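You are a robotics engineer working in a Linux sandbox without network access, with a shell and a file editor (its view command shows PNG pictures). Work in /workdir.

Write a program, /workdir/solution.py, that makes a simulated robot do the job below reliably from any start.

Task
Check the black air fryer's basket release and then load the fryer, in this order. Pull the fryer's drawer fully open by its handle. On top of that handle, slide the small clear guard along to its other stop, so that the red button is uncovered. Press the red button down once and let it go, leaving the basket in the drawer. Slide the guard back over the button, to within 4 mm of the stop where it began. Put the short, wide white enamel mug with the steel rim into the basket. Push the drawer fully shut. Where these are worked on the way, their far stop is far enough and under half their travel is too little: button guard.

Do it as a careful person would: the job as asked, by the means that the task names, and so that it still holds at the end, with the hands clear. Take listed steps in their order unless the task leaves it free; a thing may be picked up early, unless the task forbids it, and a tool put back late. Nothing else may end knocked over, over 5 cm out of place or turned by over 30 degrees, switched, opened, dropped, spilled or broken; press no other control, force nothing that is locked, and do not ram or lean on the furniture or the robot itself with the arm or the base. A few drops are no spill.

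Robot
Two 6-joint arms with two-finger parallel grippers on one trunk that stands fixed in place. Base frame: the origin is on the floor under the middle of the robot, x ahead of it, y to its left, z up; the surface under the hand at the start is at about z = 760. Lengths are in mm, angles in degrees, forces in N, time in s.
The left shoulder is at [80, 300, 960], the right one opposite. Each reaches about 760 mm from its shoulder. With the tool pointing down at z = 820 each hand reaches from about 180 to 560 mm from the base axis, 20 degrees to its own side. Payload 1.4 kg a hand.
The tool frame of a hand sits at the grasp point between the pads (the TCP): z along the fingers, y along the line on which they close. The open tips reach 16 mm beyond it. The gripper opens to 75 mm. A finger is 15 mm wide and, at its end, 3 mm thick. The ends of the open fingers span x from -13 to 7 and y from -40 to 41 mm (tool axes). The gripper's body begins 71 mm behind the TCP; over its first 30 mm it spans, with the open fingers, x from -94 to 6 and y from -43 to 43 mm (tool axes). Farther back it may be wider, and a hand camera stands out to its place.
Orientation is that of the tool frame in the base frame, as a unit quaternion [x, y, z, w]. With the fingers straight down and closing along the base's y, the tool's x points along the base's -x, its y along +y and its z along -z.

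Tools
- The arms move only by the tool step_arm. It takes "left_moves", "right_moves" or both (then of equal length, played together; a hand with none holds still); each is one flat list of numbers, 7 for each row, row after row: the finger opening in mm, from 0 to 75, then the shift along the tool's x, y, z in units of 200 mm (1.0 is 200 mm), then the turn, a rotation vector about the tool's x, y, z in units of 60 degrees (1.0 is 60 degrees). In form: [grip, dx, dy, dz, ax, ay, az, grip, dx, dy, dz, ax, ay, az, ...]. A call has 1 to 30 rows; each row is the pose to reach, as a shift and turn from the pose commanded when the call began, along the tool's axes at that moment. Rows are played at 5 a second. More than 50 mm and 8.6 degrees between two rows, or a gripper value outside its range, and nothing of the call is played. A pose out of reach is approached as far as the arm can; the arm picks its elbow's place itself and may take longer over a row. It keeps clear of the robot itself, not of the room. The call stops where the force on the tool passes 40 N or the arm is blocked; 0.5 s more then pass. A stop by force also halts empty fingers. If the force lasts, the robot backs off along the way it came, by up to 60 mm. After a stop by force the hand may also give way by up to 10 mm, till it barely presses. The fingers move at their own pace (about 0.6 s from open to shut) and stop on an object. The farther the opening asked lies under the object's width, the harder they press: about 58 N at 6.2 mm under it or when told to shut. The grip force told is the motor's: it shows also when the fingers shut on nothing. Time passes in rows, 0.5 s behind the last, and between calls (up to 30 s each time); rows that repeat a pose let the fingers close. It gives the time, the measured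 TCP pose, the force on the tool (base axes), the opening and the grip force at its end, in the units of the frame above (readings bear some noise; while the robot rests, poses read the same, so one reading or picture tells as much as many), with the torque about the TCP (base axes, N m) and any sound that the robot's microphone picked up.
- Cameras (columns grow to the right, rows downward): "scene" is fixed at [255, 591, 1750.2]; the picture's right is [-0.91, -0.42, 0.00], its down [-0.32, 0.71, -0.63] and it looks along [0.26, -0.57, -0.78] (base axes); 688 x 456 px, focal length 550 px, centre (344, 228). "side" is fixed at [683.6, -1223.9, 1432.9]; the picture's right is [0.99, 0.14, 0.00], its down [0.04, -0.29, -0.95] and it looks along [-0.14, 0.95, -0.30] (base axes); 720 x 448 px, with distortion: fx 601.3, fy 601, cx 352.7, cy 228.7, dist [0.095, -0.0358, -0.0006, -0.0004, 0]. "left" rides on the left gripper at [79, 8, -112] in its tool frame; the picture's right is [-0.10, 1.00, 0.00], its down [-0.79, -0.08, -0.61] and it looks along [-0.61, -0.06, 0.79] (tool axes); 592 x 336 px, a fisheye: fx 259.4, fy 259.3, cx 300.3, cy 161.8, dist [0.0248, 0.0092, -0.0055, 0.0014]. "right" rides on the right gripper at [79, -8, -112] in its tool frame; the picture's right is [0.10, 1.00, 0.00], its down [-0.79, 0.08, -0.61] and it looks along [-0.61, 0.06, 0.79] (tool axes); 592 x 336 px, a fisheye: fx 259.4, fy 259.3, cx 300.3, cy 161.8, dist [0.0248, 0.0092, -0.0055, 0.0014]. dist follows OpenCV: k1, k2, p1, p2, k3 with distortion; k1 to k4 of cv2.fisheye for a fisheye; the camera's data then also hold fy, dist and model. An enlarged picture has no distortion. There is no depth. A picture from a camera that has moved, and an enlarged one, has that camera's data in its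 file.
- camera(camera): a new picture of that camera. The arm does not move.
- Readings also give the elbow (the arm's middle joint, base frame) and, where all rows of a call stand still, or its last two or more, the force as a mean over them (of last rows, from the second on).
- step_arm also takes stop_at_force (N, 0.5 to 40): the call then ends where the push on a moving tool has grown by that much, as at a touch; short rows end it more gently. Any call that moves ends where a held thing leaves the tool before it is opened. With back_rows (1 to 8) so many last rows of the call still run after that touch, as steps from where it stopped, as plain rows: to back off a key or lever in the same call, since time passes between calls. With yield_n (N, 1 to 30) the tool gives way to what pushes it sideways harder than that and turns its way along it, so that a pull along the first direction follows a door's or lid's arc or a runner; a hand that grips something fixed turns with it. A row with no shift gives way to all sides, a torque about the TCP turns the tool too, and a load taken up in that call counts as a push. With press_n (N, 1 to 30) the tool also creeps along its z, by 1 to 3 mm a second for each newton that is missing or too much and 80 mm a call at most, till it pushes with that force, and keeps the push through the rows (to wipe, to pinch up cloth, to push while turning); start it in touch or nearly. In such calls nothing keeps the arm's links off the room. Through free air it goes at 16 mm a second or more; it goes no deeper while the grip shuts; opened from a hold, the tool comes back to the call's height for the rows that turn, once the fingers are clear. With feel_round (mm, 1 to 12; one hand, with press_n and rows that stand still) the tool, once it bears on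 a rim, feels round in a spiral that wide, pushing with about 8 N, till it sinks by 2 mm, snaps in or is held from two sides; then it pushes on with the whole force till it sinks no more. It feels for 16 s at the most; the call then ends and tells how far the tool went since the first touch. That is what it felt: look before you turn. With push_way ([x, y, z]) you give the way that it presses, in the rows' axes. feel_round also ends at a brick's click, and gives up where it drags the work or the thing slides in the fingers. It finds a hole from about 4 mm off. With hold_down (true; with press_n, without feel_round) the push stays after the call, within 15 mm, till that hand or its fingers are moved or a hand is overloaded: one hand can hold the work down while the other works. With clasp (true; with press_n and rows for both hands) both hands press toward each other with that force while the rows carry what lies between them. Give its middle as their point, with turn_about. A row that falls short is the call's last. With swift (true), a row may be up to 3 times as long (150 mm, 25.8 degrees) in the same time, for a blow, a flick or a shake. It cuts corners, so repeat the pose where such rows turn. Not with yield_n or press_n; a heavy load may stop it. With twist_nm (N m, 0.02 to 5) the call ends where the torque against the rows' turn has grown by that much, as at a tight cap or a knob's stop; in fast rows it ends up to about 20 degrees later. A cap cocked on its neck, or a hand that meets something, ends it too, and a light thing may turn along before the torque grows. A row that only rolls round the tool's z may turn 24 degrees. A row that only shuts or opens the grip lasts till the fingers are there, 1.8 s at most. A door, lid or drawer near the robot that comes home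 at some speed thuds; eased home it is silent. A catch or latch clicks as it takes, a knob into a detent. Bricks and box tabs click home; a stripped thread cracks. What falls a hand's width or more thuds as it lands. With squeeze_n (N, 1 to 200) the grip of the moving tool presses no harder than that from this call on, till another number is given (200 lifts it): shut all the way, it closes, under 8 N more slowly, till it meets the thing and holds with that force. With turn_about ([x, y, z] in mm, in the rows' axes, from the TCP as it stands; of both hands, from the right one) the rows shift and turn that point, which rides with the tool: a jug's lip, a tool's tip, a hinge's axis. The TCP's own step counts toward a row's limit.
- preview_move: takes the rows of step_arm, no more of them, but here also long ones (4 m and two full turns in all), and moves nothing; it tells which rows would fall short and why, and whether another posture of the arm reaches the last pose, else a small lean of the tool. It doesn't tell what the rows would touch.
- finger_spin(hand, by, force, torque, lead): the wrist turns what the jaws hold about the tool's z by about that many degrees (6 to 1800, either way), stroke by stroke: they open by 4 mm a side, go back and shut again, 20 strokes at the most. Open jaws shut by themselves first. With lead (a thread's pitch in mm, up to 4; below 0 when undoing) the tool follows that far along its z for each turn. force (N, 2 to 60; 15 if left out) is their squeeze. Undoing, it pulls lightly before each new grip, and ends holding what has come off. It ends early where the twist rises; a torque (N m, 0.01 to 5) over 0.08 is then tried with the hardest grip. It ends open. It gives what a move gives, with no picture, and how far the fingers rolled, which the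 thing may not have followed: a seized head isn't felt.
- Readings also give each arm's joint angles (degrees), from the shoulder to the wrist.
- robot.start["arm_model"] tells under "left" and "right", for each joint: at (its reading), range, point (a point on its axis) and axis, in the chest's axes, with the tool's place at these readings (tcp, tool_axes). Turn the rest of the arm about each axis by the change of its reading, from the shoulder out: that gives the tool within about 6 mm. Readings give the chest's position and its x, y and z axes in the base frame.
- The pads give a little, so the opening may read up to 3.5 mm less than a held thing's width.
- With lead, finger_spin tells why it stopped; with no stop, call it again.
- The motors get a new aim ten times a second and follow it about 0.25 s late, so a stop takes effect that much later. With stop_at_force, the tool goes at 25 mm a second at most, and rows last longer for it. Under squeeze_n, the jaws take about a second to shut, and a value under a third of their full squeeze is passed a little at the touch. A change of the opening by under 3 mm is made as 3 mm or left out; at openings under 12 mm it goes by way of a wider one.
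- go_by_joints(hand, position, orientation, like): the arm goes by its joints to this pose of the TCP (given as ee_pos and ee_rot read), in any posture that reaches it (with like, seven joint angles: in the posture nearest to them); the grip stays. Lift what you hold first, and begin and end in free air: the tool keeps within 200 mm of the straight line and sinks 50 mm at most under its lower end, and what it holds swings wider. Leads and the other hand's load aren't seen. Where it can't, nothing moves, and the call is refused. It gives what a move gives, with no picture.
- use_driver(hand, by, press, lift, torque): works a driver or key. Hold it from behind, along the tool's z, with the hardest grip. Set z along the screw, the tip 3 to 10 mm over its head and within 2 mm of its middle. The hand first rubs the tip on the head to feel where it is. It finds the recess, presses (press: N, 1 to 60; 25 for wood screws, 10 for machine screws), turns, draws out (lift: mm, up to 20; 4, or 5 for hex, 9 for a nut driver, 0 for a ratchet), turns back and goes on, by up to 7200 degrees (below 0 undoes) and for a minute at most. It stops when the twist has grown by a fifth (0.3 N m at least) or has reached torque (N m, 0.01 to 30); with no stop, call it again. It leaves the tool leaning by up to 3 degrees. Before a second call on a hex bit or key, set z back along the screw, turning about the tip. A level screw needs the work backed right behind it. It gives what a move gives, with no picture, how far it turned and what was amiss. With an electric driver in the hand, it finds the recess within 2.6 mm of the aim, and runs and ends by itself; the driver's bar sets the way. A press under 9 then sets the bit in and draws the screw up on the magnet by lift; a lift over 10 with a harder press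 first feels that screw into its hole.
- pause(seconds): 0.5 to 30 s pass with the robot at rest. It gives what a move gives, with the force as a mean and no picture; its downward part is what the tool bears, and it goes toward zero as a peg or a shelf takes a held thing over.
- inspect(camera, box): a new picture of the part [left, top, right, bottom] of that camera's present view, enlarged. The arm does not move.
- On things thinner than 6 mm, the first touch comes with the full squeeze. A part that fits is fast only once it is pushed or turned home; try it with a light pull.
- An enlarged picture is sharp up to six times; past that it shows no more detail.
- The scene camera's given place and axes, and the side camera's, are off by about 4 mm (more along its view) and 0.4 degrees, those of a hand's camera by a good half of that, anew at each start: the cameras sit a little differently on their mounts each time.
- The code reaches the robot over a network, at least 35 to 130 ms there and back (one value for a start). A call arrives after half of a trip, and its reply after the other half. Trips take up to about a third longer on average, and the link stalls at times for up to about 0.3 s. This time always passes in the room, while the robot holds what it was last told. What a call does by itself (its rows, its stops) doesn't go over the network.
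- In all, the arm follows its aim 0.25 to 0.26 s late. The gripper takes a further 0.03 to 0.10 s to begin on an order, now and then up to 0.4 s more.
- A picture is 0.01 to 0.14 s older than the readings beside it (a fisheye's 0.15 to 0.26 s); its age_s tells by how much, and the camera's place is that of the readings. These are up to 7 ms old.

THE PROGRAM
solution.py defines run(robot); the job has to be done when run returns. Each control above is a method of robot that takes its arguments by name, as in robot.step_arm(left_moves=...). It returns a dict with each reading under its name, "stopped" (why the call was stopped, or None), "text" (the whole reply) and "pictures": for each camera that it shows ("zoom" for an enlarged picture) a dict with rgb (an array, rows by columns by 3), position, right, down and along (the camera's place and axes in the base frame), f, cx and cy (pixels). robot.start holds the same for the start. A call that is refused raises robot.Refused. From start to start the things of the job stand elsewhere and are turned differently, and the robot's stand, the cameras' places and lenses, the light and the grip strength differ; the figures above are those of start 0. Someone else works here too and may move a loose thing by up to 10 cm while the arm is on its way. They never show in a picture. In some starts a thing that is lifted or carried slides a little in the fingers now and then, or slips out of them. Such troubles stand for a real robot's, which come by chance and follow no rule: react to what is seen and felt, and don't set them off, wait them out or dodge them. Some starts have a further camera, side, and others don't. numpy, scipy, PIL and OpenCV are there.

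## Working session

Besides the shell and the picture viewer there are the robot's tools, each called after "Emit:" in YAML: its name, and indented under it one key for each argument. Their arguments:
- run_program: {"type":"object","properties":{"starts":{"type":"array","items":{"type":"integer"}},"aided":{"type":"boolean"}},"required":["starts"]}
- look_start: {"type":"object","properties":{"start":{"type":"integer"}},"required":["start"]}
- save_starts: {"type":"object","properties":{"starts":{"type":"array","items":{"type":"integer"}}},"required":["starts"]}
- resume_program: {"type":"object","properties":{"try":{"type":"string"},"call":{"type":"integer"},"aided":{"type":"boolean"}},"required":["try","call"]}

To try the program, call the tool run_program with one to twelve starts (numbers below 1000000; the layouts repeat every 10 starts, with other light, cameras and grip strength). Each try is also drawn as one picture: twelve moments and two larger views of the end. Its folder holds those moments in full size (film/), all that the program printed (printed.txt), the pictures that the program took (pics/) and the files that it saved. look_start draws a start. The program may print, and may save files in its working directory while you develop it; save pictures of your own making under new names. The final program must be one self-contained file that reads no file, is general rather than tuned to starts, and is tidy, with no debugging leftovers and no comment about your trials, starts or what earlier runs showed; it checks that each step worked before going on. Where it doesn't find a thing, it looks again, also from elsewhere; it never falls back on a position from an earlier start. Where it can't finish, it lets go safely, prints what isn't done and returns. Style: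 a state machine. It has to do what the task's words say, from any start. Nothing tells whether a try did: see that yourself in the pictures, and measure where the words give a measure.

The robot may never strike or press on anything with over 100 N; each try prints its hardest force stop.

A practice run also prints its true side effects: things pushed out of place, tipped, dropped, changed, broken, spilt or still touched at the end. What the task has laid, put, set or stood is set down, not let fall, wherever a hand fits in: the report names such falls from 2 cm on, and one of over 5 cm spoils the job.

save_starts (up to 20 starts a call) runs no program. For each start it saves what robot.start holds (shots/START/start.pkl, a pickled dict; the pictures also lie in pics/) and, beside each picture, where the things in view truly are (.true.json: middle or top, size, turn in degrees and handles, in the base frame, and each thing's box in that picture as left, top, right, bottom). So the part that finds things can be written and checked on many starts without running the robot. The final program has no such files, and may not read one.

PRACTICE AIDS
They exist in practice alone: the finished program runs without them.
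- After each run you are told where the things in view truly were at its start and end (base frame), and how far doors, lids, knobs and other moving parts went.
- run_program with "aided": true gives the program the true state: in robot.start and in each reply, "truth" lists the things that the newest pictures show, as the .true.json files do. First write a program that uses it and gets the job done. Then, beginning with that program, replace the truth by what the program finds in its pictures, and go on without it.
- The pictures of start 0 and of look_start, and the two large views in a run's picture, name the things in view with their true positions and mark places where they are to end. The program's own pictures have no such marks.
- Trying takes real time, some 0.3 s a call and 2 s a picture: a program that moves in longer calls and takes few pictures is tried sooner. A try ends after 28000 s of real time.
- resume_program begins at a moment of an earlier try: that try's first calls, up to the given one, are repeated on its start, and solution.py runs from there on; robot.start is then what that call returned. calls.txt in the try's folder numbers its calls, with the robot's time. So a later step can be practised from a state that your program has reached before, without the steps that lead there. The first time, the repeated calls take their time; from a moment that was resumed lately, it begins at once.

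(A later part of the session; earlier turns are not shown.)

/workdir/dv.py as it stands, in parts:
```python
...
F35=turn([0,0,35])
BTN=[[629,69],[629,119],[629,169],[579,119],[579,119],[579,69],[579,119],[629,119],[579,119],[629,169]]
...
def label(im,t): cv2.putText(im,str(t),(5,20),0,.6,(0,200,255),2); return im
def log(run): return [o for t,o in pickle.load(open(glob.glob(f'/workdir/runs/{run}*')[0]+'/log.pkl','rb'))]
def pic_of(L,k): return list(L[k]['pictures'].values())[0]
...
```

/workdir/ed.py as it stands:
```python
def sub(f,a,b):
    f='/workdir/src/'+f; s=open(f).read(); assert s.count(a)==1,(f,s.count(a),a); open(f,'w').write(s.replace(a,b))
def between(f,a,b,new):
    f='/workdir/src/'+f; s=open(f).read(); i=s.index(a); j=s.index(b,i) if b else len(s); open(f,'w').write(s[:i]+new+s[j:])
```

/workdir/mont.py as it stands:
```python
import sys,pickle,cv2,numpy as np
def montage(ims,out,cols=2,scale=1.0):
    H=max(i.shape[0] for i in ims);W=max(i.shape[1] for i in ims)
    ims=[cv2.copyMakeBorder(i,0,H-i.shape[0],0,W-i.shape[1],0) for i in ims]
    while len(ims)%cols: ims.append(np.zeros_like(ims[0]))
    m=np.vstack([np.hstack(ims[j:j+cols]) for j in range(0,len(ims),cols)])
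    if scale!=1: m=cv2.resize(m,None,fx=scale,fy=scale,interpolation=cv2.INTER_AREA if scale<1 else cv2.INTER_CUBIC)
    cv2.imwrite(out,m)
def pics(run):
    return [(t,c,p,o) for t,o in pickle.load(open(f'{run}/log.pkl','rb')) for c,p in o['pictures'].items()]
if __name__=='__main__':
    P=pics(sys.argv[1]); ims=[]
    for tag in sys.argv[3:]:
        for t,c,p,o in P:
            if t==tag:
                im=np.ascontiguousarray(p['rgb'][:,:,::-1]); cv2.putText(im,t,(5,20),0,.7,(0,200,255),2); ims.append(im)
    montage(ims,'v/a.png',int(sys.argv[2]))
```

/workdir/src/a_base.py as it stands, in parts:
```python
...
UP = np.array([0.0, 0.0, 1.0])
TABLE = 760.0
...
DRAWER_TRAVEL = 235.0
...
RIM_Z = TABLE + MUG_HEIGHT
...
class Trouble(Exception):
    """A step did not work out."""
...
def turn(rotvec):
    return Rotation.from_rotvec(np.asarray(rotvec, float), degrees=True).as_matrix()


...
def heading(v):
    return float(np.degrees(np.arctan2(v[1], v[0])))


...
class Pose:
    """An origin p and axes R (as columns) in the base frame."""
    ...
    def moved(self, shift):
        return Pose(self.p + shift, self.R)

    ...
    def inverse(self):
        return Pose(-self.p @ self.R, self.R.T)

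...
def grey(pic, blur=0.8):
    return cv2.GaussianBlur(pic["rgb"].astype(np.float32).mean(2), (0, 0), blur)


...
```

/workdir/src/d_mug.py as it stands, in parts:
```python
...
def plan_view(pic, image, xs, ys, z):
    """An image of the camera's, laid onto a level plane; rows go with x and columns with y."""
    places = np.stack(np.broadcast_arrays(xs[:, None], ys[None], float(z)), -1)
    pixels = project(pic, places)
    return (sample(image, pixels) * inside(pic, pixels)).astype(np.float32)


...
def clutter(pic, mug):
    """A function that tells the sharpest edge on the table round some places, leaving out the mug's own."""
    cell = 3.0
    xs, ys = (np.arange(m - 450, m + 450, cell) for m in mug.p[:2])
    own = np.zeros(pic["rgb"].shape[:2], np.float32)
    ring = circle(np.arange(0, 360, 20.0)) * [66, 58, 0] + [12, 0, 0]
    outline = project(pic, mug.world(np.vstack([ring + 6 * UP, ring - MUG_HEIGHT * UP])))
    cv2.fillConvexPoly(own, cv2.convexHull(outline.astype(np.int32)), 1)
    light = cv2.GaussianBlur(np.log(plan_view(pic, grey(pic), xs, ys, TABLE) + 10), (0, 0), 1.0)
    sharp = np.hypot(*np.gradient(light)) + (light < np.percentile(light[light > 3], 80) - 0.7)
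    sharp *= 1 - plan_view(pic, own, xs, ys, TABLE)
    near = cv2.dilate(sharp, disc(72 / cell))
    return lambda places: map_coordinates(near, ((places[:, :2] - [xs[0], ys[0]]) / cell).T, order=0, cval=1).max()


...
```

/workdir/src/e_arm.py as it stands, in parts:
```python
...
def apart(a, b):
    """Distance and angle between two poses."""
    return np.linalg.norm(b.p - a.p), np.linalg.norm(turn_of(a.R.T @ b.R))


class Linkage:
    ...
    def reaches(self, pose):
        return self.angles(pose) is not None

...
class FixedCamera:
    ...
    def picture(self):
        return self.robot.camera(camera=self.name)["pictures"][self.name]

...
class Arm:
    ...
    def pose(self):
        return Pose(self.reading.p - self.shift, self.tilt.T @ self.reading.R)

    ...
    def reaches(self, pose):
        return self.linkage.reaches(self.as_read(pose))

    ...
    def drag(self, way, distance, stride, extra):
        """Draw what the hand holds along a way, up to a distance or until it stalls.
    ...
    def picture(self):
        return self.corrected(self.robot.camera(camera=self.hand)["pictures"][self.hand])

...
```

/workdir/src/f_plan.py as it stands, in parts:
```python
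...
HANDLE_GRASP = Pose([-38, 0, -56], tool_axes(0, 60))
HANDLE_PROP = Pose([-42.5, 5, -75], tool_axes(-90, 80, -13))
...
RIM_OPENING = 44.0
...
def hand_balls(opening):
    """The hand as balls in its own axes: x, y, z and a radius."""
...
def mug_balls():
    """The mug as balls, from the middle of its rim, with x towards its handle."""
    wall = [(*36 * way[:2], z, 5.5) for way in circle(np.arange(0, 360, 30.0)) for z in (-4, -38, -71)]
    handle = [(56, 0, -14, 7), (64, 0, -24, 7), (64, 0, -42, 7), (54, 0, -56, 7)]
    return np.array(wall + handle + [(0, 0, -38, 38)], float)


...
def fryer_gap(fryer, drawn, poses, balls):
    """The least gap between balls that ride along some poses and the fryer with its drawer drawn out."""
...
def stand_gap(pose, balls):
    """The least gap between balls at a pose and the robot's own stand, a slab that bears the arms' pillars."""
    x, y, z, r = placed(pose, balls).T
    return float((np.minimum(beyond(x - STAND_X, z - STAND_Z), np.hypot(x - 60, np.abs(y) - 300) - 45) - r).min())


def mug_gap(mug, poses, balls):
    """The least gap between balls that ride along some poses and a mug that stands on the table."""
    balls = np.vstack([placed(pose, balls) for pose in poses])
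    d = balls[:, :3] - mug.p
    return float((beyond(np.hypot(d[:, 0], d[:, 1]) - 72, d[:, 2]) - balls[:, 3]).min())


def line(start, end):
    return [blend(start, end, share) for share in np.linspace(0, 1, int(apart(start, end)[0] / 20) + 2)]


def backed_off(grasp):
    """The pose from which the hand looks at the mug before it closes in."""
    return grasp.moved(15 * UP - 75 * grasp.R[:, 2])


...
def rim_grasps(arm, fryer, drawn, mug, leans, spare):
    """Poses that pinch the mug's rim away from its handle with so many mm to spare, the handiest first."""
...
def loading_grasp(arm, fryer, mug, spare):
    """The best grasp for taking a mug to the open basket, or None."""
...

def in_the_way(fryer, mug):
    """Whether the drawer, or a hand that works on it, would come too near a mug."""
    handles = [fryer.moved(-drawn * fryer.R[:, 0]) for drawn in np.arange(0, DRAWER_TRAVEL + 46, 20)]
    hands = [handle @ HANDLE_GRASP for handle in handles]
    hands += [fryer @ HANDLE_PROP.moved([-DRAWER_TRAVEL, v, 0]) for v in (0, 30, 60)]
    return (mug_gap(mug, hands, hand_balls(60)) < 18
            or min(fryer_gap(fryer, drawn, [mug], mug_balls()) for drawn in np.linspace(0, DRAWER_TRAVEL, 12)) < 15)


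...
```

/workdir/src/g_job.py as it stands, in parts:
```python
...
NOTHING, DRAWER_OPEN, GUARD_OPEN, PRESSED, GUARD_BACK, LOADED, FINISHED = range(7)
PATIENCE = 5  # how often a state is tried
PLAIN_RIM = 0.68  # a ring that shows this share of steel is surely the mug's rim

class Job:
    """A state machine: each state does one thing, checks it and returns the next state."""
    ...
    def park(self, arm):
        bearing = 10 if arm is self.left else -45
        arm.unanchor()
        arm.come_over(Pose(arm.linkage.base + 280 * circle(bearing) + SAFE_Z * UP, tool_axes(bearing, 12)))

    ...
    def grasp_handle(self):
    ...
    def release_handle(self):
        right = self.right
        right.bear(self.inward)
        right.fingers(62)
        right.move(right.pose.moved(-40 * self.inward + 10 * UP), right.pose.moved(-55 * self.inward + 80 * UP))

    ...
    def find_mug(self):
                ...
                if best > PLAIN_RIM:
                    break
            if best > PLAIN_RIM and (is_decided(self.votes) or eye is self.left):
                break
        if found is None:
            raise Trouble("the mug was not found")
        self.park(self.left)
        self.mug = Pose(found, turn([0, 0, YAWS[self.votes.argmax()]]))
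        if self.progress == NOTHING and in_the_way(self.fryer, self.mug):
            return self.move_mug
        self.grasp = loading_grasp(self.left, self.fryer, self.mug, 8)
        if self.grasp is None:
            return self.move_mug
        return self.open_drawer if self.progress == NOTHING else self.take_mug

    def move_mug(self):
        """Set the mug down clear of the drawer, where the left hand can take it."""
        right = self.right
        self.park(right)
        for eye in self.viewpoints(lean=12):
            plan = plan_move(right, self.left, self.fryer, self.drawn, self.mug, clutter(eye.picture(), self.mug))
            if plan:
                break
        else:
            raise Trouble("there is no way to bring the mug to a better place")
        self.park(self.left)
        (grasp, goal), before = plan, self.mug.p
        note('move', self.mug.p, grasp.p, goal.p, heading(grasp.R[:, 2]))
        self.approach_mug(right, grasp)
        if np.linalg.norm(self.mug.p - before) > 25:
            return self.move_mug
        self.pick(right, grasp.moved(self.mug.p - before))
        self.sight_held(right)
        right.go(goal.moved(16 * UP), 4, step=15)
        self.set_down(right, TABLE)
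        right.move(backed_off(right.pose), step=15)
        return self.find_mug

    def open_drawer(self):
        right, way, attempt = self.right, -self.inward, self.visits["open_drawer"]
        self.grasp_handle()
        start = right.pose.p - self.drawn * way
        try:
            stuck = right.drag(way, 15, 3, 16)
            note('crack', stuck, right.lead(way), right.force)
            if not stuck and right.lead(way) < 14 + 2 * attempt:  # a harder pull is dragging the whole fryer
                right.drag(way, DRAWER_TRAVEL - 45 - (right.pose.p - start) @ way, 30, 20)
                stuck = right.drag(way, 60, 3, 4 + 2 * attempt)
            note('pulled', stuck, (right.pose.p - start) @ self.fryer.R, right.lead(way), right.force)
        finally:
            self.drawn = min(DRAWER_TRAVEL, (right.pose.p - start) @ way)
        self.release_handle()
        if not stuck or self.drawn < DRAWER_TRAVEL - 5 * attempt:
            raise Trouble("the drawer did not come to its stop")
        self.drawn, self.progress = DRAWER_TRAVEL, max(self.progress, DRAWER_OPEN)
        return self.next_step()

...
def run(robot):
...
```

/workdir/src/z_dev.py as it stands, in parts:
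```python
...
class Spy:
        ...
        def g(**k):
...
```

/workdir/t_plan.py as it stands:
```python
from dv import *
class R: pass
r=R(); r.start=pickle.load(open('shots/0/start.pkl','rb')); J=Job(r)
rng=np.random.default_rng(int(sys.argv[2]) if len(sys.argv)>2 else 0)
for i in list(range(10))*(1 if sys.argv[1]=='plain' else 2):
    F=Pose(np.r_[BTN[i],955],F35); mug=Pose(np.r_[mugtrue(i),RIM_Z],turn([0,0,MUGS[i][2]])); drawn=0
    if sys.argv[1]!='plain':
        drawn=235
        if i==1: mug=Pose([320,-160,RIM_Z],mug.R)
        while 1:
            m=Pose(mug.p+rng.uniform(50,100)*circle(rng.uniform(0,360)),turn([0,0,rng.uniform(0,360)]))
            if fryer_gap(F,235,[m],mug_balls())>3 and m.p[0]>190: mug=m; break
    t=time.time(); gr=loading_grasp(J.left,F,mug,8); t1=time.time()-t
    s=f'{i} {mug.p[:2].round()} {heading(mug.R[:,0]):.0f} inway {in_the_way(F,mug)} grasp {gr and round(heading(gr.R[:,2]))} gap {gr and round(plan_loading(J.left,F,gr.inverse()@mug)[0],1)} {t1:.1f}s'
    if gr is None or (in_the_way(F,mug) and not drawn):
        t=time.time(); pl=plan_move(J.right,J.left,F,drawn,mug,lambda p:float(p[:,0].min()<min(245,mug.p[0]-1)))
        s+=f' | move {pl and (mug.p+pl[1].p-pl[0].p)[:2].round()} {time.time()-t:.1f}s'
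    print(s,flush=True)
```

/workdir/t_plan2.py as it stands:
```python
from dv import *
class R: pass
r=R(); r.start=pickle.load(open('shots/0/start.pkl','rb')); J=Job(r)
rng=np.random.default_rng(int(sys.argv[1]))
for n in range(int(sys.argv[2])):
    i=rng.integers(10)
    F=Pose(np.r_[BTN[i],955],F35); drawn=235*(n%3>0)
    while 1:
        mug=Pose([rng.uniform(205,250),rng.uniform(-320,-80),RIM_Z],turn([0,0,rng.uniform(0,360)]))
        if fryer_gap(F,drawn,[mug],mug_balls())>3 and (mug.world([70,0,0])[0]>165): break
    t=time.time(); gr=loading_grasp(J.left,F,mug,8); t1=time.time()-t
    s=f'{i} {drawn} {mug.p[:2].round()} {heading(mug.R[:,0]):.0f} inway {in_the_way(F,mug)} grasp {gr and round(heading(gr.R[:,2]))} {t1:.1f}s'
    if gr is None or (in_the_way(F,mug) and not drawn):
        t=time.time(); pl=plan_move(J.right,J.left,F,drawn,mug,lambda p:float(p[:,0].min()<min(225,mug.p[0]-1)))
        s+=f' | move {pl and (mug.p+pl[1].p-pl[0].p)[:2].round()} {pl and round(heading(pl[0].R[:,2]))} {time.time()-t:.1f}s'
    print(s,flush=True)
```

View /workdir/v/a.png

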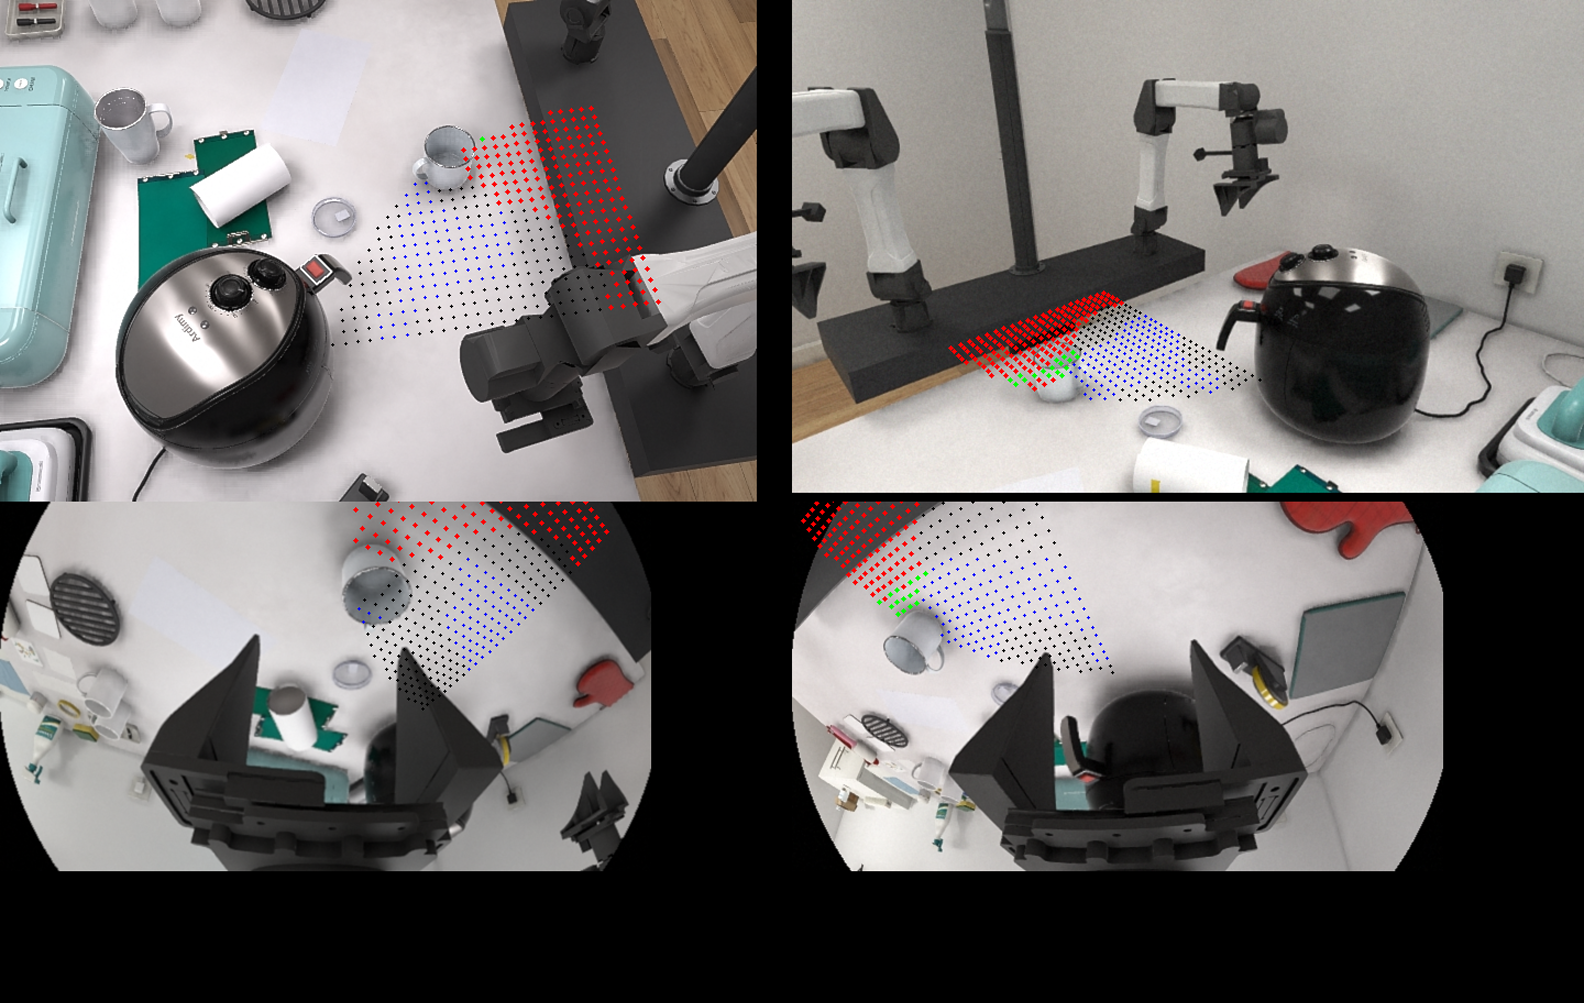

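```bash
cd /workdir && cat > t_cl.py <<'E'
from dv import *
ims=[]
for run,k,m in(('020_start1626',16,(339,-136,20)),('020_start1626',17,(339,-136,20)),('020_start1626',114,(339,-136,20)),('020_start3155',None,(376,-180,115)),('020_start6281',None,(448,-107,42)),('020_start9514',None,(356,-332,98)),('020_start2737',None,(413,-167,-108)),('018_start131',None,(448,-107,42))):
    L=log(run)
    k=k or next(i for i,o in enumerate(L) if i and o.get('pictures') and 'move_mug' in o['stack'][:3])
    pic=pic_of(L,k); cell=3.0; xs=np.arange(100,560,cell); ys=np.arange(-400,60,cell)
    light = cv2.GaussianBlur(np.log(plan_view(pic, grey(pic), xs, ys, TABLE) + 10), (0, 0), 1.0)
    big=np.log(plan_view(pic, grey(pic), np.arange(m[0]-450,m[0]+450,3),np.arange(m[1]-450,m[1]+450,3), TABLE) + 10)
    sh=np.hypot(*np.gradient(light)); ref=np.percentile(big[big>3],80)
    im=cv2.cvtColor((np.exp(light)-10).clip(0,255).astype(np.uint8),cv2.COLOR_GRAY2BGR)
    im[light<ref-0.7,0]=255; im[light<ref-1.3,1]=0; im[sh>0.03]=(0,255,255); im[sh>0.05]=(0,0,255)
    ims.append(label(cv2.resize(im[::-1,::-1],None,fx=2.5,fy=2.5,interpolation=0),run[-4:]))
montage(ims,'v/a.png',4,1)
E
python3 t_cl.py
```

```text
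Traceback (most recent call last):
  File "/workdir/t_cl.py", line 5, in <module>
    k=k or next(i for i,o in enumerate(L) if i and o.get('pictures') and 'move_mug' in o['stack'][:3])
           ~~~~^^^^^^^^^^^^^^^^^^^^^^^^^^^^^^^^^^^^^^^^^^^^^^^^^^^^^^^^^^^^^^^^^^^^^^^^^^^^^^^^^^^^^^^
StopIteration
```

View /workdir/v/a.png

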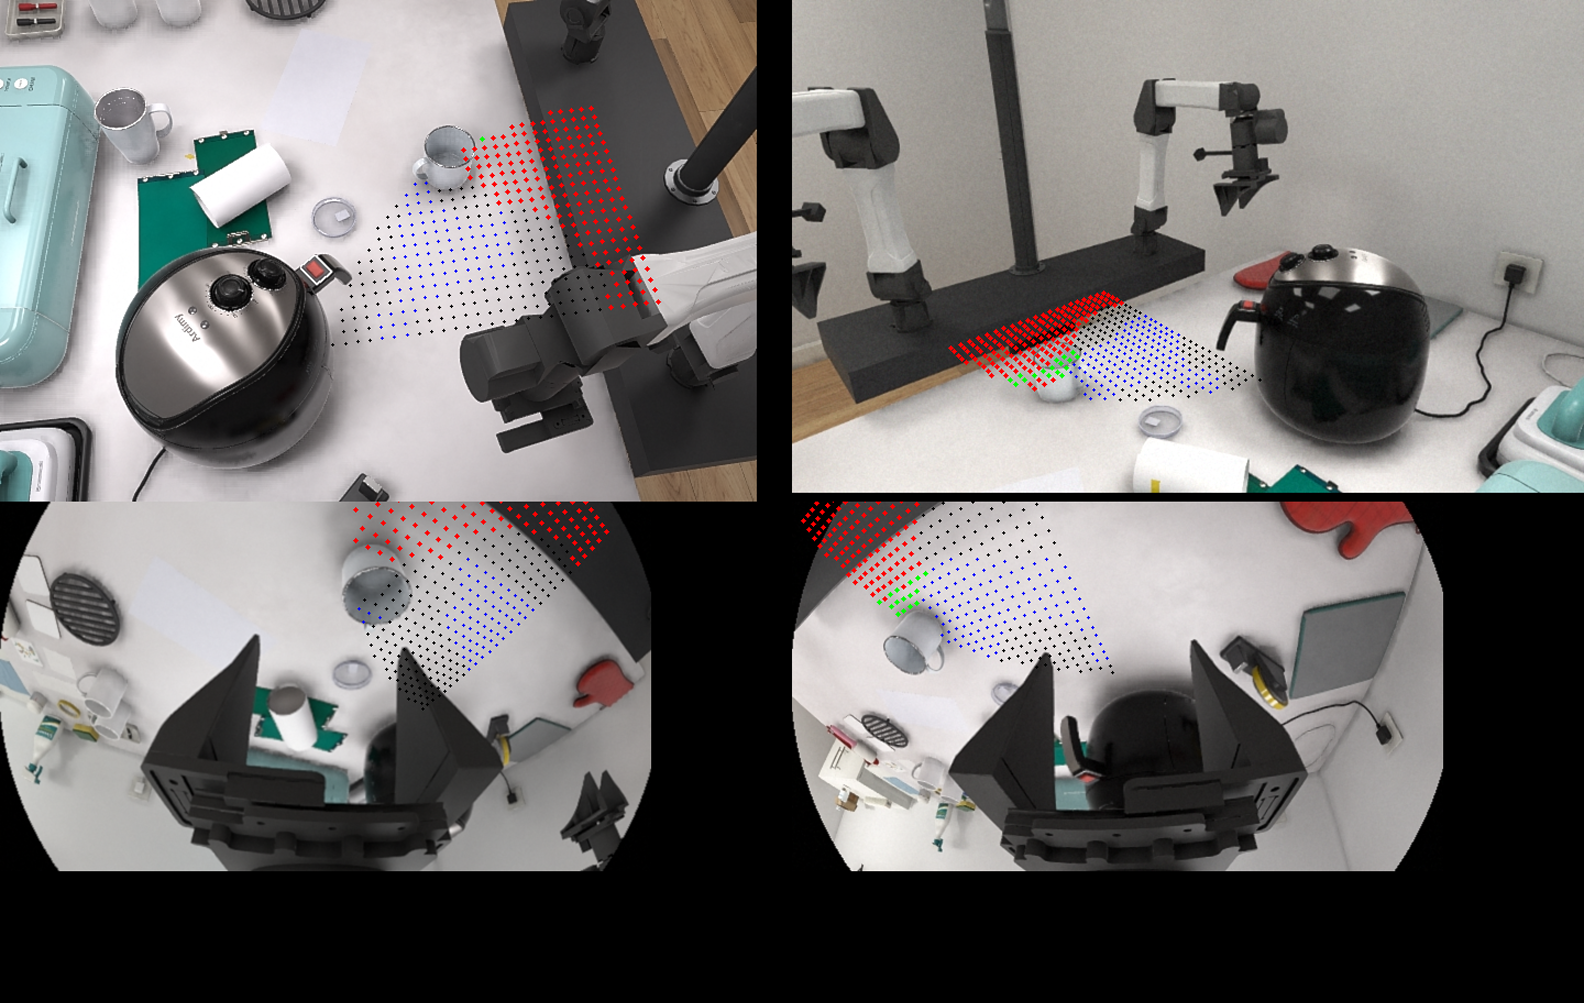

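```bash
cd /workdir && sed -i "s/k=k or next(i for i,o in enumerate(L) if i and o.get('pictures') and 'move_mug' in o\['stack'\]\[:3\])/k=k or next(i for i,o in enumerate(L) if i and o.get('pictures') and 'find_mug' in o['stack'][:3])/" t_cl.py && python3 t_cl.py
```

```text
(no output)
```

View /workdir/v/a.png

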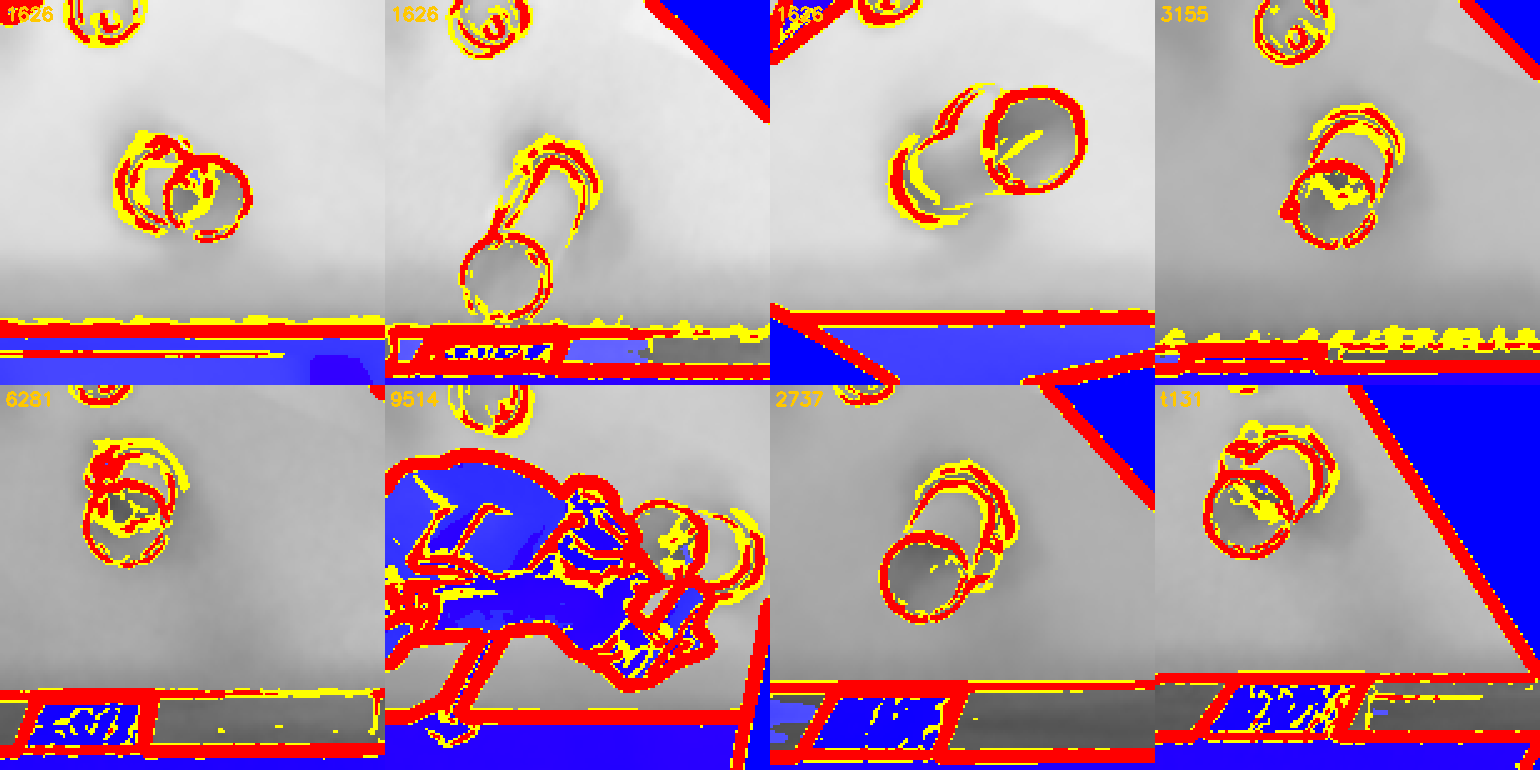

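```bash
cd /workdir && cat > t_feas.py <<'E'
from dv import *
class R: pass
r=R(); r.start=pickle.load(open('shots/0/start.pkl','rb')); J=Job(r)
F=Pose([579,float(sys.argv[1]),955],F35)
xs=range(360,239,-20); ys=range(-100,-261,-20); cols=[]
for yaw in (20,110,200,290):
    rows=[]
    for x in xs:
        s=''
        for y in ys:
            m=Pose([x,y,RIM_Z],turn([0,0,yaw]))
            if in_the_way(F,m): c='w'
            elif fryer_gap(F,235,[m],np.array([[0,0,-30,90.0]]))<=0: c='g'
            elif loading_grasp(J.left,F,m,12) : c='2' if loading_grasp(J.left,F,m,25) else '1'
            else: c='.'
            s+=c
        rows.append(s)
    cols.append(rows)
for i,x in enumerate(xs): print(x,*[c[i] for c in cols],sep='   ')
E
(time python3 t_feas.py 119) > v/f1.txt 2>&1 & python3 t_feas.py 69; wait; cat v/f1.txt
```

```text
360   wwggg....   ggggg....   ggggg....   ggggg....
340   wggggg...   gggggg...   gggggg...   gggggg...
320   ggggg11..   ggggg11..   ggggg....   ggggg11..
300   gggg121..   gggg221..   gggg.....   gggg221..
280   gg..1111.   gg111111.   gg....11.   gg111111.
260   g........   g....121.   g....121.   g....121.
240   .........   ...11221.   ...11221.   ...11221.
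360   ggg211...   ggg111...   ggg..1...   ggg211...
340   gggg21...   gggg21...   gggg.1...   gggg21...
320   ggg2221..   ggg2221..   ggg..11..   ggg2221..
300   g.22222..   g122222..   g...112..   g122222..
280   ..111111.   11112221.   ...12221.   11112221.
260   .........   ..122221.   ..122221.   ..122221.
240   .........   .1222221.   .1222221.   .1222221.

real	4m41.980s
user	4m40.915s
sys	0m0.052s
```

```bash
cd /workdir && python3 - <<'E'
from ed import *
sub('d_mug.py','* [66, 58, 0] + [12, 0, 0]','* [78, 70, 0] + [10, 0, 0]')
between('f_plan.py','def in_the_way(',None,'''def in_the_way(fryer, mug, spare):
    """Whether the drawer, or a hand that works on it, would come too near a mug."""
    handles = [fryer.moved(-drawn * fryer.R[:, 0]) for drawn in np.arange(0, DRAWER_TRAVEL + 46, 20)]
    hands = [handle @ HANDLE_GRASP for handle in handles]
    hands += [fryer @ HANDLE_PROP.moved([-DRAWER_TRAVEL, v, 0]) for v in (0, 30, 60)]
    gaps = [fryer_gap(fryer, drawn, [mug], mug_balls()) for drawn in np.linspace(0, DRAWER_TRAVEL, 12)]
    return min(mug_gap(mug, hands, hand_balls(60)), *gaps) < 16 + spare


def plan_move(right, left, fryer, drawn, mug, crowding):
    """The right hand's grasp on the mug and its pose at a free spot where the mug stands better, or None."""
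    spots = [mug.p + [x, y, 0] for x, y in product(range(-300, 301, 20), repeat=2) if np.hypot(x, y) > 35]
    spots = [spot for spot in spots if np.linalg.norm((spot - left.linkage.base)[:2]) < 580
             and crowding(spot[None]) < 0.05
             and fryer_gap(fryer, DRAWER_TRAVEL, [Pose(spot, mug.R)], np.array([[0, 0, -30, 90.0]])) > 0]
    spots.sort(key=lambda spot: np.linalg.norm(spot - mug.p) + 150 * (crowding(np.linspace(mug.p, spot, 12)) > 0.1))
    grasps, hand = list(islice(rim_grasps(right, fryer, drawn, mug, (8, 20), 8), 12)), hand_balls(RIM_OPENING)

    def can_carry(grasp, goal):
        way = line(grasp, goal) + line(goal, backed_off(goal)) + line(backed_off(goal), goal.moved(200 * UP))
        return (right.reaches(goal.moved(30 * UP)) and right.reaches(backed_off(goal))
                and min(fryer_gap(fryer, drawn, way, hand), *(stand_gap(pose, hand) for pose in way)) > 25)

    for (spare, spin), spot in product([(25, 0), (12, 0), (12, 45), (12, -45)], spots[:70]):
        place = Pose(spot, turn([0, 0, spin]) @ mug.R)
        if in_the_way(fryer, place, 12) or fryer_gap(fryer, drawn, line(mug, place), mug_balls()) < min(
                12, fryer_gap(fryer, drawn, [mug], mug_balls()) - 1):
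            continue
        plans = ((grasp, place @ mug.inverse() @ grasp) for grasp in grasps)
        plan = next((plan for plan in plans if can_carry(*plan)), None)
        if plan and loading_grasp(left, fryer, place, spare):
            return plan
    return None
''')
sub('g_job.py','in_the_way(self.fryer, self.mug)','in_the_way(self.fryer, self.mug, 0)')
E
sed -i 's/in_the_way(F,mug)/in_the_way(F,mug,0)/g' t_plan.py t_plan2.py
cat > t_pm2.py <<'E'
from dv import *
for run,F,m in(('020_start1626',(587.3,117.8),(339.5,-136,20)),('020_start3155',(570,73),(376,-180,115)),('020_start6281',(629,119),(448,-107,42)),('020_start9514',(579,119),(356,-332,98)),('018_start131',(629,119),(448,-107,42))):
    L=log(run)
    class R: pass
    r=R(); r.start=L[0]; J=Job(r)
    F=Pose([*F,955],F35); mug=Pose([*m[:2],RIM_Z],turn([0,0,m[2]]))
    for k in [i for i,o in enumerate(L) if i and o.get('pictures') and 'move_mug' in o['stack'][:2]][:2]:
        t=time.time(); pl=plan_move(J.right,J.left,F,0,mug,clutter(pic_of(L,k),mug))
        print(run,k,pl and (pl[1]@pl[0].inverse()@mug).p,pl and round(apart(*pl)[1]),round(time.time()-t,1))
E
python3 t_plan.py moved 3 > v/p1.txt & python3 t_pm2.py; wait; cat v/p1.txt
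```

```text
020_start1626 16 [ 339.5 -176.   836.5] 0 1.1
020_start1626 17 [ 339.5 -176.   836.5] 0 1.1
020_start3155 15 [ 316.  -220.   836.5] 0 0.8
020_start6281 14 [ 388.  -167.   836.5] 0 0.7
020_start9514 16 None None 0.1
020_start9514 17 [ 316.  -212.   836.5] 0 0.5
018_start131 13 [ 388.  -167.   836.5] 0 0.7
0 [ 278. -169.] -72 inway False grasp -65 gap 15.7 4.4s
1 [ 386. -116.] 156 inway False grasp None gap None 0.5s | move [ 366. -176.] 1.2s
2 [ 323. -153.] -96 inway False grasp -70 gap 18.5 3.1s
3 [ 276. -194.] -174 inway False grasp -66 gap 10.9 2.7s
4 [ 295. -369.] -94 inway False grasp None gap None 0.1s | move [ 255. -229.] 0.6s
5 [366. -92.] -127 inway True grasp None gap None 0.3s | move None 0.9s
6 [307. -54.] 1 inway False grasp None gap None 0.1s | move None 0.9s
7 [384. -73.] 113 inway False grasp None gap None 0.3s | move None 0.9s
8 [ 342. -155.] -105 inway False grasp -68 gap 18.6 0.9s
9 [ 463. -121.] -122 inway False grasp None gap None 0.2s | move [ 383. -161.] 3.1s
0 [ 299. -130.] -133 inway False grasp -111 gap 15.7 3.0s
1 [ 317. -225.] -100 inway False grasp -84 gap 16.1 2.6s
2 [ 312. -269.] -123 inway False grasp None gap None 0.1s | move [ 272. -229.] 0.5s
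3 [ 355. -305.] 154 inway False grasp None gap None 0.1s | move [ 275. -225.] 0.7s
4 [ 420. -393.] 37 inway False grasp None gap None 0.1s | move [ 320. -213.] 0.4s
5 [ 314. -131.] 173 inway False grasp None gap None 0.3s | move None 0.6s
6 [ 311. -191.] 105 inway False grasp -43 gap 14.7 3.0s
7 [399. -75.] -158 inway False grasp None gap None 0.3s | move None 1.0s
8 [ 202. -218.] 71 inway False grasp -65 gap 17.7 2.4s
9 [ 404. -217.] -89 inway False grasp None gap None 0.1s | move [ 364. -177.] 2.7s
```

```bash
cd /workdir && cat > scan.py <<'E'
import re,glob,sys
for f in sorted(glob.glob(f'runs/{sys.argv[1]}*/out.txt')):
    prev=''; o=[]
    for l in open(f):
        m=re.match(r' *(\d+) held \[(.*?)\] \[(.*?)\] (\S+) (\S+)',l)
        if m:
            a=[float(x) for x in m[2].split()]; b=[float(x) for x in m[3].split()]
            if 'mug grip' not in prev and(max(map(abs,a))>4 or max(map(abs,b))>4 or float(m[4])<0.35): o.append(l.split('||')[0].strip())
        if 'TROUBLE' in l or 'STOP' in l or 'thud' in l: o.append(l.split('||')[0].strip())
        prev=l
    if o: print(f.split('/')[1],*o[:6],sep='\n   ')
E
python3 scan.py '0[12][056780]' | cut -c1-130 | tail -50
```

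```text
016_start100
   238 held [-17.7   7.8   4.9] [-0.2 -0.4 -0. ] 0.12 4.20 [ 14.2 -39.3 -20.6]
016_start105
   245 held [ 5.9 -1.   2.4] [ 0.4 -1.3 -0. ] 0.49 4.70 [ -0.5  39.3 -12. ]
   261 held [-9.1  1.6 -3.9] [ 0.5  3.1 -0. ] 0.54 4.70 [-6.9 39.3 -4.2]
017_start113
   90 TROUBLE the left arm cannot reach
   105 TROUBLE the left arm cannot reach
   119 TROUBLE the left arm cannot reach
   133 TROUBLE the left arm cannot reach
   147 TROUBLE the left arm cannot reach
017_start118
   288 held [ 7.3 -3.5  2.5] [-0.9 -2.7 -0. ] 0.46 3.80 [ -0.9  39.2 -16. ]
   313 held [-3.6  1.8 -3.8] [ 2.2  6.  -0. ] 0.61 3.80 [ -2.6  39.3 -10.7]
017_start122
   223 held [ 1.6  0.6 -0.9] [ 0.2 -0.6  0. ] 0.31 3.90 [ -1.9 -39.3 -11. ]
017_start131
   401 TROUBLE the basket's rim is not plainly seen
   427 TROUBLE the handle's top is not plainly seen
   440 TROUBLE the handle's top is not plainly seen
   453 TROUBLE the handle's top is not plainly seen
   466 TROUBLE the handle's top is not plainly seen
   479 TROUBLE the handle's top is not plainly seen
018_start131
   230 held [-0.6  5.3  3.4] [ 2.7 -0.1 -0. ] 0.44 4.60 [ -2.2  39.2 -15. ]
   233 held [ 0.5 -5.2 -3.2] [-1.7 -0.2 -0. ] 0.44 4.60 [ -5.6  39.2 -10. ]
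018_start3155
   230 TROUBLE the fingers missed the mug's rim
   294 held [-0.5  0.1 -4.8] [ 0.8 -0.5 -0. ] 0.59 2.10 [ 3.7 39.3 10.3]
   296 TROUBLE the mug is not clear of the drawer
   298 held [ 1.7 -0.4  6.7] [ 0.2  3.9 -0. ] 0.40 2.10 [ 2.8 39.3  3.6]
   351 TROUBLE the fingers missed the mug's rim
   402 TROUBLE the fingers missed the mug's rim
020_start1626
   39 TROUBLE there is no way to bring the mug to a better place
   78 TROUBLE there is no way to bring the mug to a better place
   127 TROUBLE the mug is no longer where it was seen
020_start5170
   244 held [-0.1  0.  -1.4] [-2.6 -4.2  0.1] 0.42 4.40 [ -4.2 -39.3  -9.8]
```

```bash
cd /workdir && python3 - <<'E'
from ed import *
sub('g_job.py','''        else:
            raise Trouble("there is no way to bring the mug to a better place")
''','''            if self.drawn == DRAWER_TRAVEL and plan_move(right, self.left, self.fryer, ASIDE, self.mug, crowding):
                self.park(self.left)
                return self.make_room
        else:
            raise Trouble("there is no way to bring the mug to a better place")
''')
sub('g_job.py','''            plan = plan_move(right, self.left, self.fryer, self.drawn, self.mug, clutter(eye.picture(), self.mug))
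''','''            crowding = clutter(eye.picture(), self.mug)
            plan = plan_move(right, self.left, self.fryer, self.drawn, self.mug, crowding)
''')
sub('g_job.py','''    def open_drawer(self):''','''    def make_room(self):
        """Push the drawer part way in for a while, since its handle hangs over the mug."""
        right, way = self.right, self.inward
        self.grasp_handle()
        shut = right.pose.p + self.drawn * way
        try:
            right.drag(way, self.drawn - ASIDE, 15, 20)
        finally:
            self.drawn = (shut - right.pose.p) @ way
        self.release_handle()
        return self.find_mug

    def open_drawer(self):''')
sub('g_job.py','''        if self.progress == NOTHING and in_the_way(self.fryer, self.mug, 0):
            return self.move_mug
''','''        if self.drawn < DRAWER_TRAVEL and in_the_way(self.fryer, self.mug, 0):
            return self.move_mug
''')
sub('g_job.py','''        return self.open_drawer if self.progress == NOTHING else self.take_mug''','''        return self.open_drawer if self.drawn < DRAWER_TRAVEL or self.progress == NOTHING else self.take_mug''')
sub('g_job.py','''PLAIN_RIM =''','''ASIDE = 70.0  # how far the drawer stays out while it makes room for the hand
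PLAIN_RIM =''')
E
cat > t_plan3.py <<'E'
from dv import *
class R: pass
r=R(); r.start=pickle.load(open('shots/0/start.pkl','rb')); J=Job(r)
rng=np.random.default_rng(int(sys.argv[1]))
for n in range(int(sys.argv[2])):
    i=rng.integers(10)
    F=Pose(np.r_[BTN[i],955],F35); drawn=235
    while 1:
        mug=Pose([rng.uniform(260,450),rng.uniform(-150,-30),RIM_Z],turn([0,0,rng.uniform(0,360)]))
        if fryer_gap(F,drawn,[mug],mug_balls())>3: break
    t=time.time(); gr=loading_grasp(J.left,F,mug,8); t1=time.time()-t
    s=f'{BTN[i]} {mug.p[:2].round()} {heading(mug.R[:,0]):.0f} inway {in_the_way(F,mug,0)} {in_the_way(F,mug,-14)} grasp {gr and round(heading(gr.R[:,2]))}'
    if gr is None:
      for drawn in(235,70):
        t=time.time(); pl=plan_move(J.right,J.left,F,drawn,mug,lambda p:float(p[:,0].min()<min(245,mug.p[0]-1)))
        s+=f' | {drawn} move {pl and (pl[1]@pl[0].inverse()@mug).p[:2].round()} {time.time()-t:.1f}s'
        if pl: break
    print(s,flush=True)
E
python3 t_plan3.py 1 14 > v/p1.txt & python3 t_plan3.py 2 14; wait; cat v/p1.txt
```

```text
[579, 119] [317. -52.] 33 inway False False grasp None | 235 move None 0.9s | 70 move [ 357. -152.] 0.9s
[629, 169] [374. -63.] 68 inway False False grasp None | 235 move [ 394. -123.] 2.9s
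[579, 119] [312. -71.] -158 inway False False grasp None | 235 move None 0.9s | 70 move [ 312. -211.] 2.6s
[629, 69] [289. -98.] -119 inway False False grasp -100
[629, 169] [380. -34.] -114 inway False False grasp None | 235 move None 1.1s | 70 move [ 380. -134.] 2.5s
[579, 119] [ 334. -128.] 125 inway False False grasp None | 235 move [ 334. -168.] 1.2s
[579, 69] [ 280. -137.] 73 inway False False grasp None | 235 move [300. 163.] 2.1s
[579, 69] [ 359. -124.] 36 inway True False grasp None | 235 move None 0.7s | 70 move [319. 156.] 2.0s
[579, 69] [ 297. -129.] 65 inway False False grasp None | 235 move None 0.6s | 70 move [317. 151.] 1.9s
[629, 69] [ 375. -136.] 7 inway False False grasp None | 235 move None 0.8s | 70 move None 0.7s
[579, 119] [279. -96.] 176 inway False False grasp None | 235 move [ 359. -156.] 1.0s
[579, 119] [378. -90.] -23 inway False False grasp None | 235 move None 0.8s | 70 move [ 358. -170.] 2.3s
[579, 119] [369. -76.] -178 inway False False grasp None | 235 move None 1.0s | 70 move [ 289. -196.] 3.2s
[629, 119] [ 443. -123.] -112 inway False False grasp None | 235 move [ 363. -183.] 1.4s
[579, 119] [ 441. -133.] -18 inway False False grasp None | 235 move [ 361. -153.] 2.5s
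[579, 69] [319. -99.] -62 inway False False grasp None | 235 move None 0.7s | 70 move [299. 161.] 3.0s
[629, 169] [ 364. -147.] -89 inway False False grasp -66
[579, 119] [ 362. -110.] -76 inway False False grasp None | 235 move None 0.7s | 70 move [ 362. -170.] 1.8s
[629, 119] [ 346. -134.] 145 inway False False grasp -67
[579, 119] [ 299. -119.] -90 inway False False grasp -70
[629, 69] [352. -32.] -14 inway True True grasp None | 235 move None 0.9s | 70 move None 0.7s
[629, 169] [398. -85.] 100 inway False False grasp None | 235 move [ 378. -125.] 3.6s
[629, 119] [378. -57.] -139 inway False False grasp None | 235 move None 1.0s | 70 move [ 338. -197.] 2.3s
[629, 119] [ 434. -145.] -170 inway False False grasp None | 235 move [ 334. -205.] 1.5s
[579, 119] [272. -73.] -53 inway False False grasp -70
[579, 119] [ 373. -119.] -58 inway False False grasp None | 235 move [ 353. -159.] 1.4s
[579, 69] [296. -54.] 69 inway True True grasp None | 235 move [316. 146.] 2.1s
[579, 69] [275. -47.] -50 inway True True grasp None | 235 move [275. 173.] 2.2s
```

```bash
cd /workdir && python3 - <<'E'
from ed import *
between('f_plan.py','def plan_move(',None,'''def plan_move(right, left, fryer, drawn, mug, crowding):
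    """The right hand's grasp on the mug and its pose at a free spot where the mug stands better, or None."""
    grasps, hand = list(islice(rim_grasps(right, fryer, drawn, mug, (8, 20), 8), 12)), hand_balls(RIM_OPENING)
    least_gap = min(12, fryer_gap(fryer, drawn, [mug], mug_balls()) - 1)

    def can_carry(grasp, goal):
        way = line(grasp, goal) + line(goal, backed_off(goal)) + line(backed_off(goal), goal.moved(200 * UP))
        return (right.reaches(goal.moved(30 * UP)) and right.reaches(backed_off(goal))
                and min(fryer_gap(fryer, drawn, way, hand), *(stand_gap(pose, hand) for pose in way)) > 25)

    options = []
    for x, y in product(range(-300, 301, 20), repeat=2):
        spot = mug.p + [x, y, 0]
        if (np.hypot(x, y) > 35 and np.linalg.norm((spot - left.linkage.base)[:2]) < 580 and crowding(spot[None]) < 0.05
                and fryer_gap(fryer, DRAWER_TRAVEL, [Pose(spot, mug.R)], np.array([[0, 0, -30, 90.0]])) > 0):
            cost = np.hypot(x, y) + 300 * (crowding(np.linspace(mug.p, spot, 12)) > 0.1)
            options += [(cost + 5 * (25 - spare) + abs(spin), spare, Pose(spot, turn([0, 0, spin]) @ mug.R))
                        for spare, spin in ((25, 0), (14, 0), (14, 45), (14, -45))]
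    for _, spare, place in sorted(options, key=lambda option: option[0])[:40 * len(grasps) + 200 * bool(grasps)]:
        if not in_the_way(fryer, place, 12) and fryer_gap(fryer, drawn, line(mug, place), mug_balls()) > least_gap:
            plans = ((grasp, place @ mug.inverse() @ grasp) for grasp in grasps)
            plan = next((plan for plan in plans if can_carry(*plan)), None)
            if plan and loading_grasp(left, fryer, place, spare):
                return plan
    return None
''')
sub('f_plan.py','[:40 * len(grasps) + 200 * bool(grasps)]:','[:500 if grasps else 0]:')
E
python3 t_plan3.py 1 14 > v/p1.txt & python3 t_plan3.py 2 14; wait; cat v/p1.txt | cut -c1-140
```

```text
[579, 119] [317. -52.] 33 inway False False grasp None | 235 move None 0.2s | 70 move [ 357. -152.] 0.9s
[629, 169] [374. -63.] 68 inway False False grasp None | 235 move [ 394. -123.] 3.0s
[579, 119] [312. -71.] -158 inway False False grasp None | 235 move None 0.3s | 70 move [ 312. -211.] 2.7s
[629, 69] [289. -98.] -119 inway False False grasp -100
[629, 169] [380. -34.] -114 inway False False grasp None | 235 move None 0.5s | 70 move [ 380. -134.] 2.5s
[579, 119] [ 334. -128.] 125 inway False False grasp None | 235 move [ 334. -168.] 1.2s
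[579, 69] [ 280. -137.] 73 inway False False grasp None | 235 move [300. 163.] 2.2s
[579, 69] [ 359. -124.] 36 inway True False grasp None | 235 move None 0.2s | 70 move [319. 156.] 2.8s
[579, 69] [ 297. -129.] 65 inway False False grasp None | 235 move None 0.6s | 70 move [317. 151.] 2.1s
[629, 69] [ 375. -136.] 7 inway False False grasp None | 235 move None 0.3s | 70 move [375. 164.] 5.3s
[579, 119] [279. -96.] 176 inway False False grasp None | 235 move [ 359. -156.] 1.1s
[579, 119] [378. -90.] -23 inway False False grasp None | 235 move None 0.2s | 70 move [ 358. -170.] 2.3s
[579, 119] [369. -76.] -178 inway False False grasp None | 235 move None 0.3s | 70 move [ 369. -156.] 3.5s
[629, 119] [ 443. -123.] -112 inway False False grasp None | 235 move [ 363. -183.] 1.4s
[579, 119] [ 441. -133.] -18 inway False False grasp None | 235 move [ 361. -153.] 2.6s
[579, 69] [319. -99.] -62 inway False False grasp None | 235 move None 0.2s | 70 move [299. 161.] 3.3s
[629, 169] [ 364. -147.] -89 inway False False grasp -66
[579, 119] [ 362. -110.] -76 inway False False grasp None | 235 move None 0.2s | 70 move [ 362. -170.] 1.9s
[629, 119] [ 346. -134.] 145 inway False False grasp -67
[579, 119] [ 299. -119.] -90 inway False False grasp -70
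[629, 69] [352. -32.] -14 inway True True grasp None | 235 move [312. 188.] 5.2s
[629, 169] [398. -85.] 100 inway False False grasp None | 235 move [ 378. -125.] 3.9s
[629, 119] [378. -57.] -139 inway False False grasp None | 235 move None 0.4s | 70 move [ 338. -197.] 2.5s
[629, 119] [ 434. -145.] -170 inway False False grasp None | 235 move [ 334. -205.] 1.8s
[579, 119] [272. -73.] -53 inway False False grasp -70
[579, 119] [ 373. -119.] -58 inway False False grasp None | 235 move [ 353. -159.] 1.5s
[579, 69] [296. -54.] 69 inway True True grasp None | 235 move [316. 146.] 2.3s
[579, 69] [275. -47.] -50 inway True True grasp None | 235 move [275. 173.] 2.4s
```

```bash
cd /workdir && cat > t_dbg.py <<'E'
from dv import *
class R: pass
r=R(); r.start=pickle.load(open('shots/0/start.pkl','rb')); J=Job(r); right,left=J.right,J.left
for f,m in(((579,69),(297,-129,65)),((629,69),(375,-136,7))):
  fryer=Pose([*f,955],F35); mug=Pose([*m[:2],RIM_Z],turn([0,0,m[2]])); drawn=70
  grasps, hand = list(islice(rim_grasps(right, fryer, drawn, mug, (8, 20), 8), 12)), hand_balls(RIM_OPENING)
  print(len(grasps),[round(heading(g.R[:,2])) for g in grasps])
  def why(grasp, goal):
        way = line(grasp, goal) + line(goal, backed_off(goal)) + line(backed_off(goal), goal.moved(200 * UP))
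        if not(right.reaches(goal.moved(30 * UP)) and right.reaches(backed_off(goal))): return 'r'
        if fryer_gap(fryer, drawn, way, hand)<=25: return 'f'
        if min(stand_gap(pose, hand) for pose in way)<=25: return 's'
        return 'z'
  for x in range(360,239,-20):
    s=''
    for y in range(-140,-281,-20):
        place=Pose([x,y,RIM_Z],mug.R)
        if fryer_gap(fryer, DRAWER_TRAVEL, [place], np.array([[0, 0, -30, 90.0]])) <= 0: c='g'
        elif in_the_way(fryer,place,12): c='W' if in_the_way(fryer,place,4) else 'w'
        else:
            c=max(why(g,place@mug.inverse()@g) for g in grasps)
            if c=='z': c='1' if loading_grasp(left,fryer,place,14) else '.'
        s+=c
    print(x,s)
E
python3 t_dbg.py
```

```text
12 [36, 36, 26, 46, 46, 26, 46, 46, 36, 36, 16, 56]
360 ggg.....
340 gggg....
320 gggw1...
300 ggwww...
280 wwwwww..
260 wwwwwww.
240 wwwwwww.
12 [28, 28, 28, 28, 18, 18, 38, 18, 18, 38, 8, 8]
360 gggww...
340 gwwww...
320 wwwwww..
300 wwwwwww.
280 wwwwwww.
260 wwwwwwww
240 wwwwwwww
```

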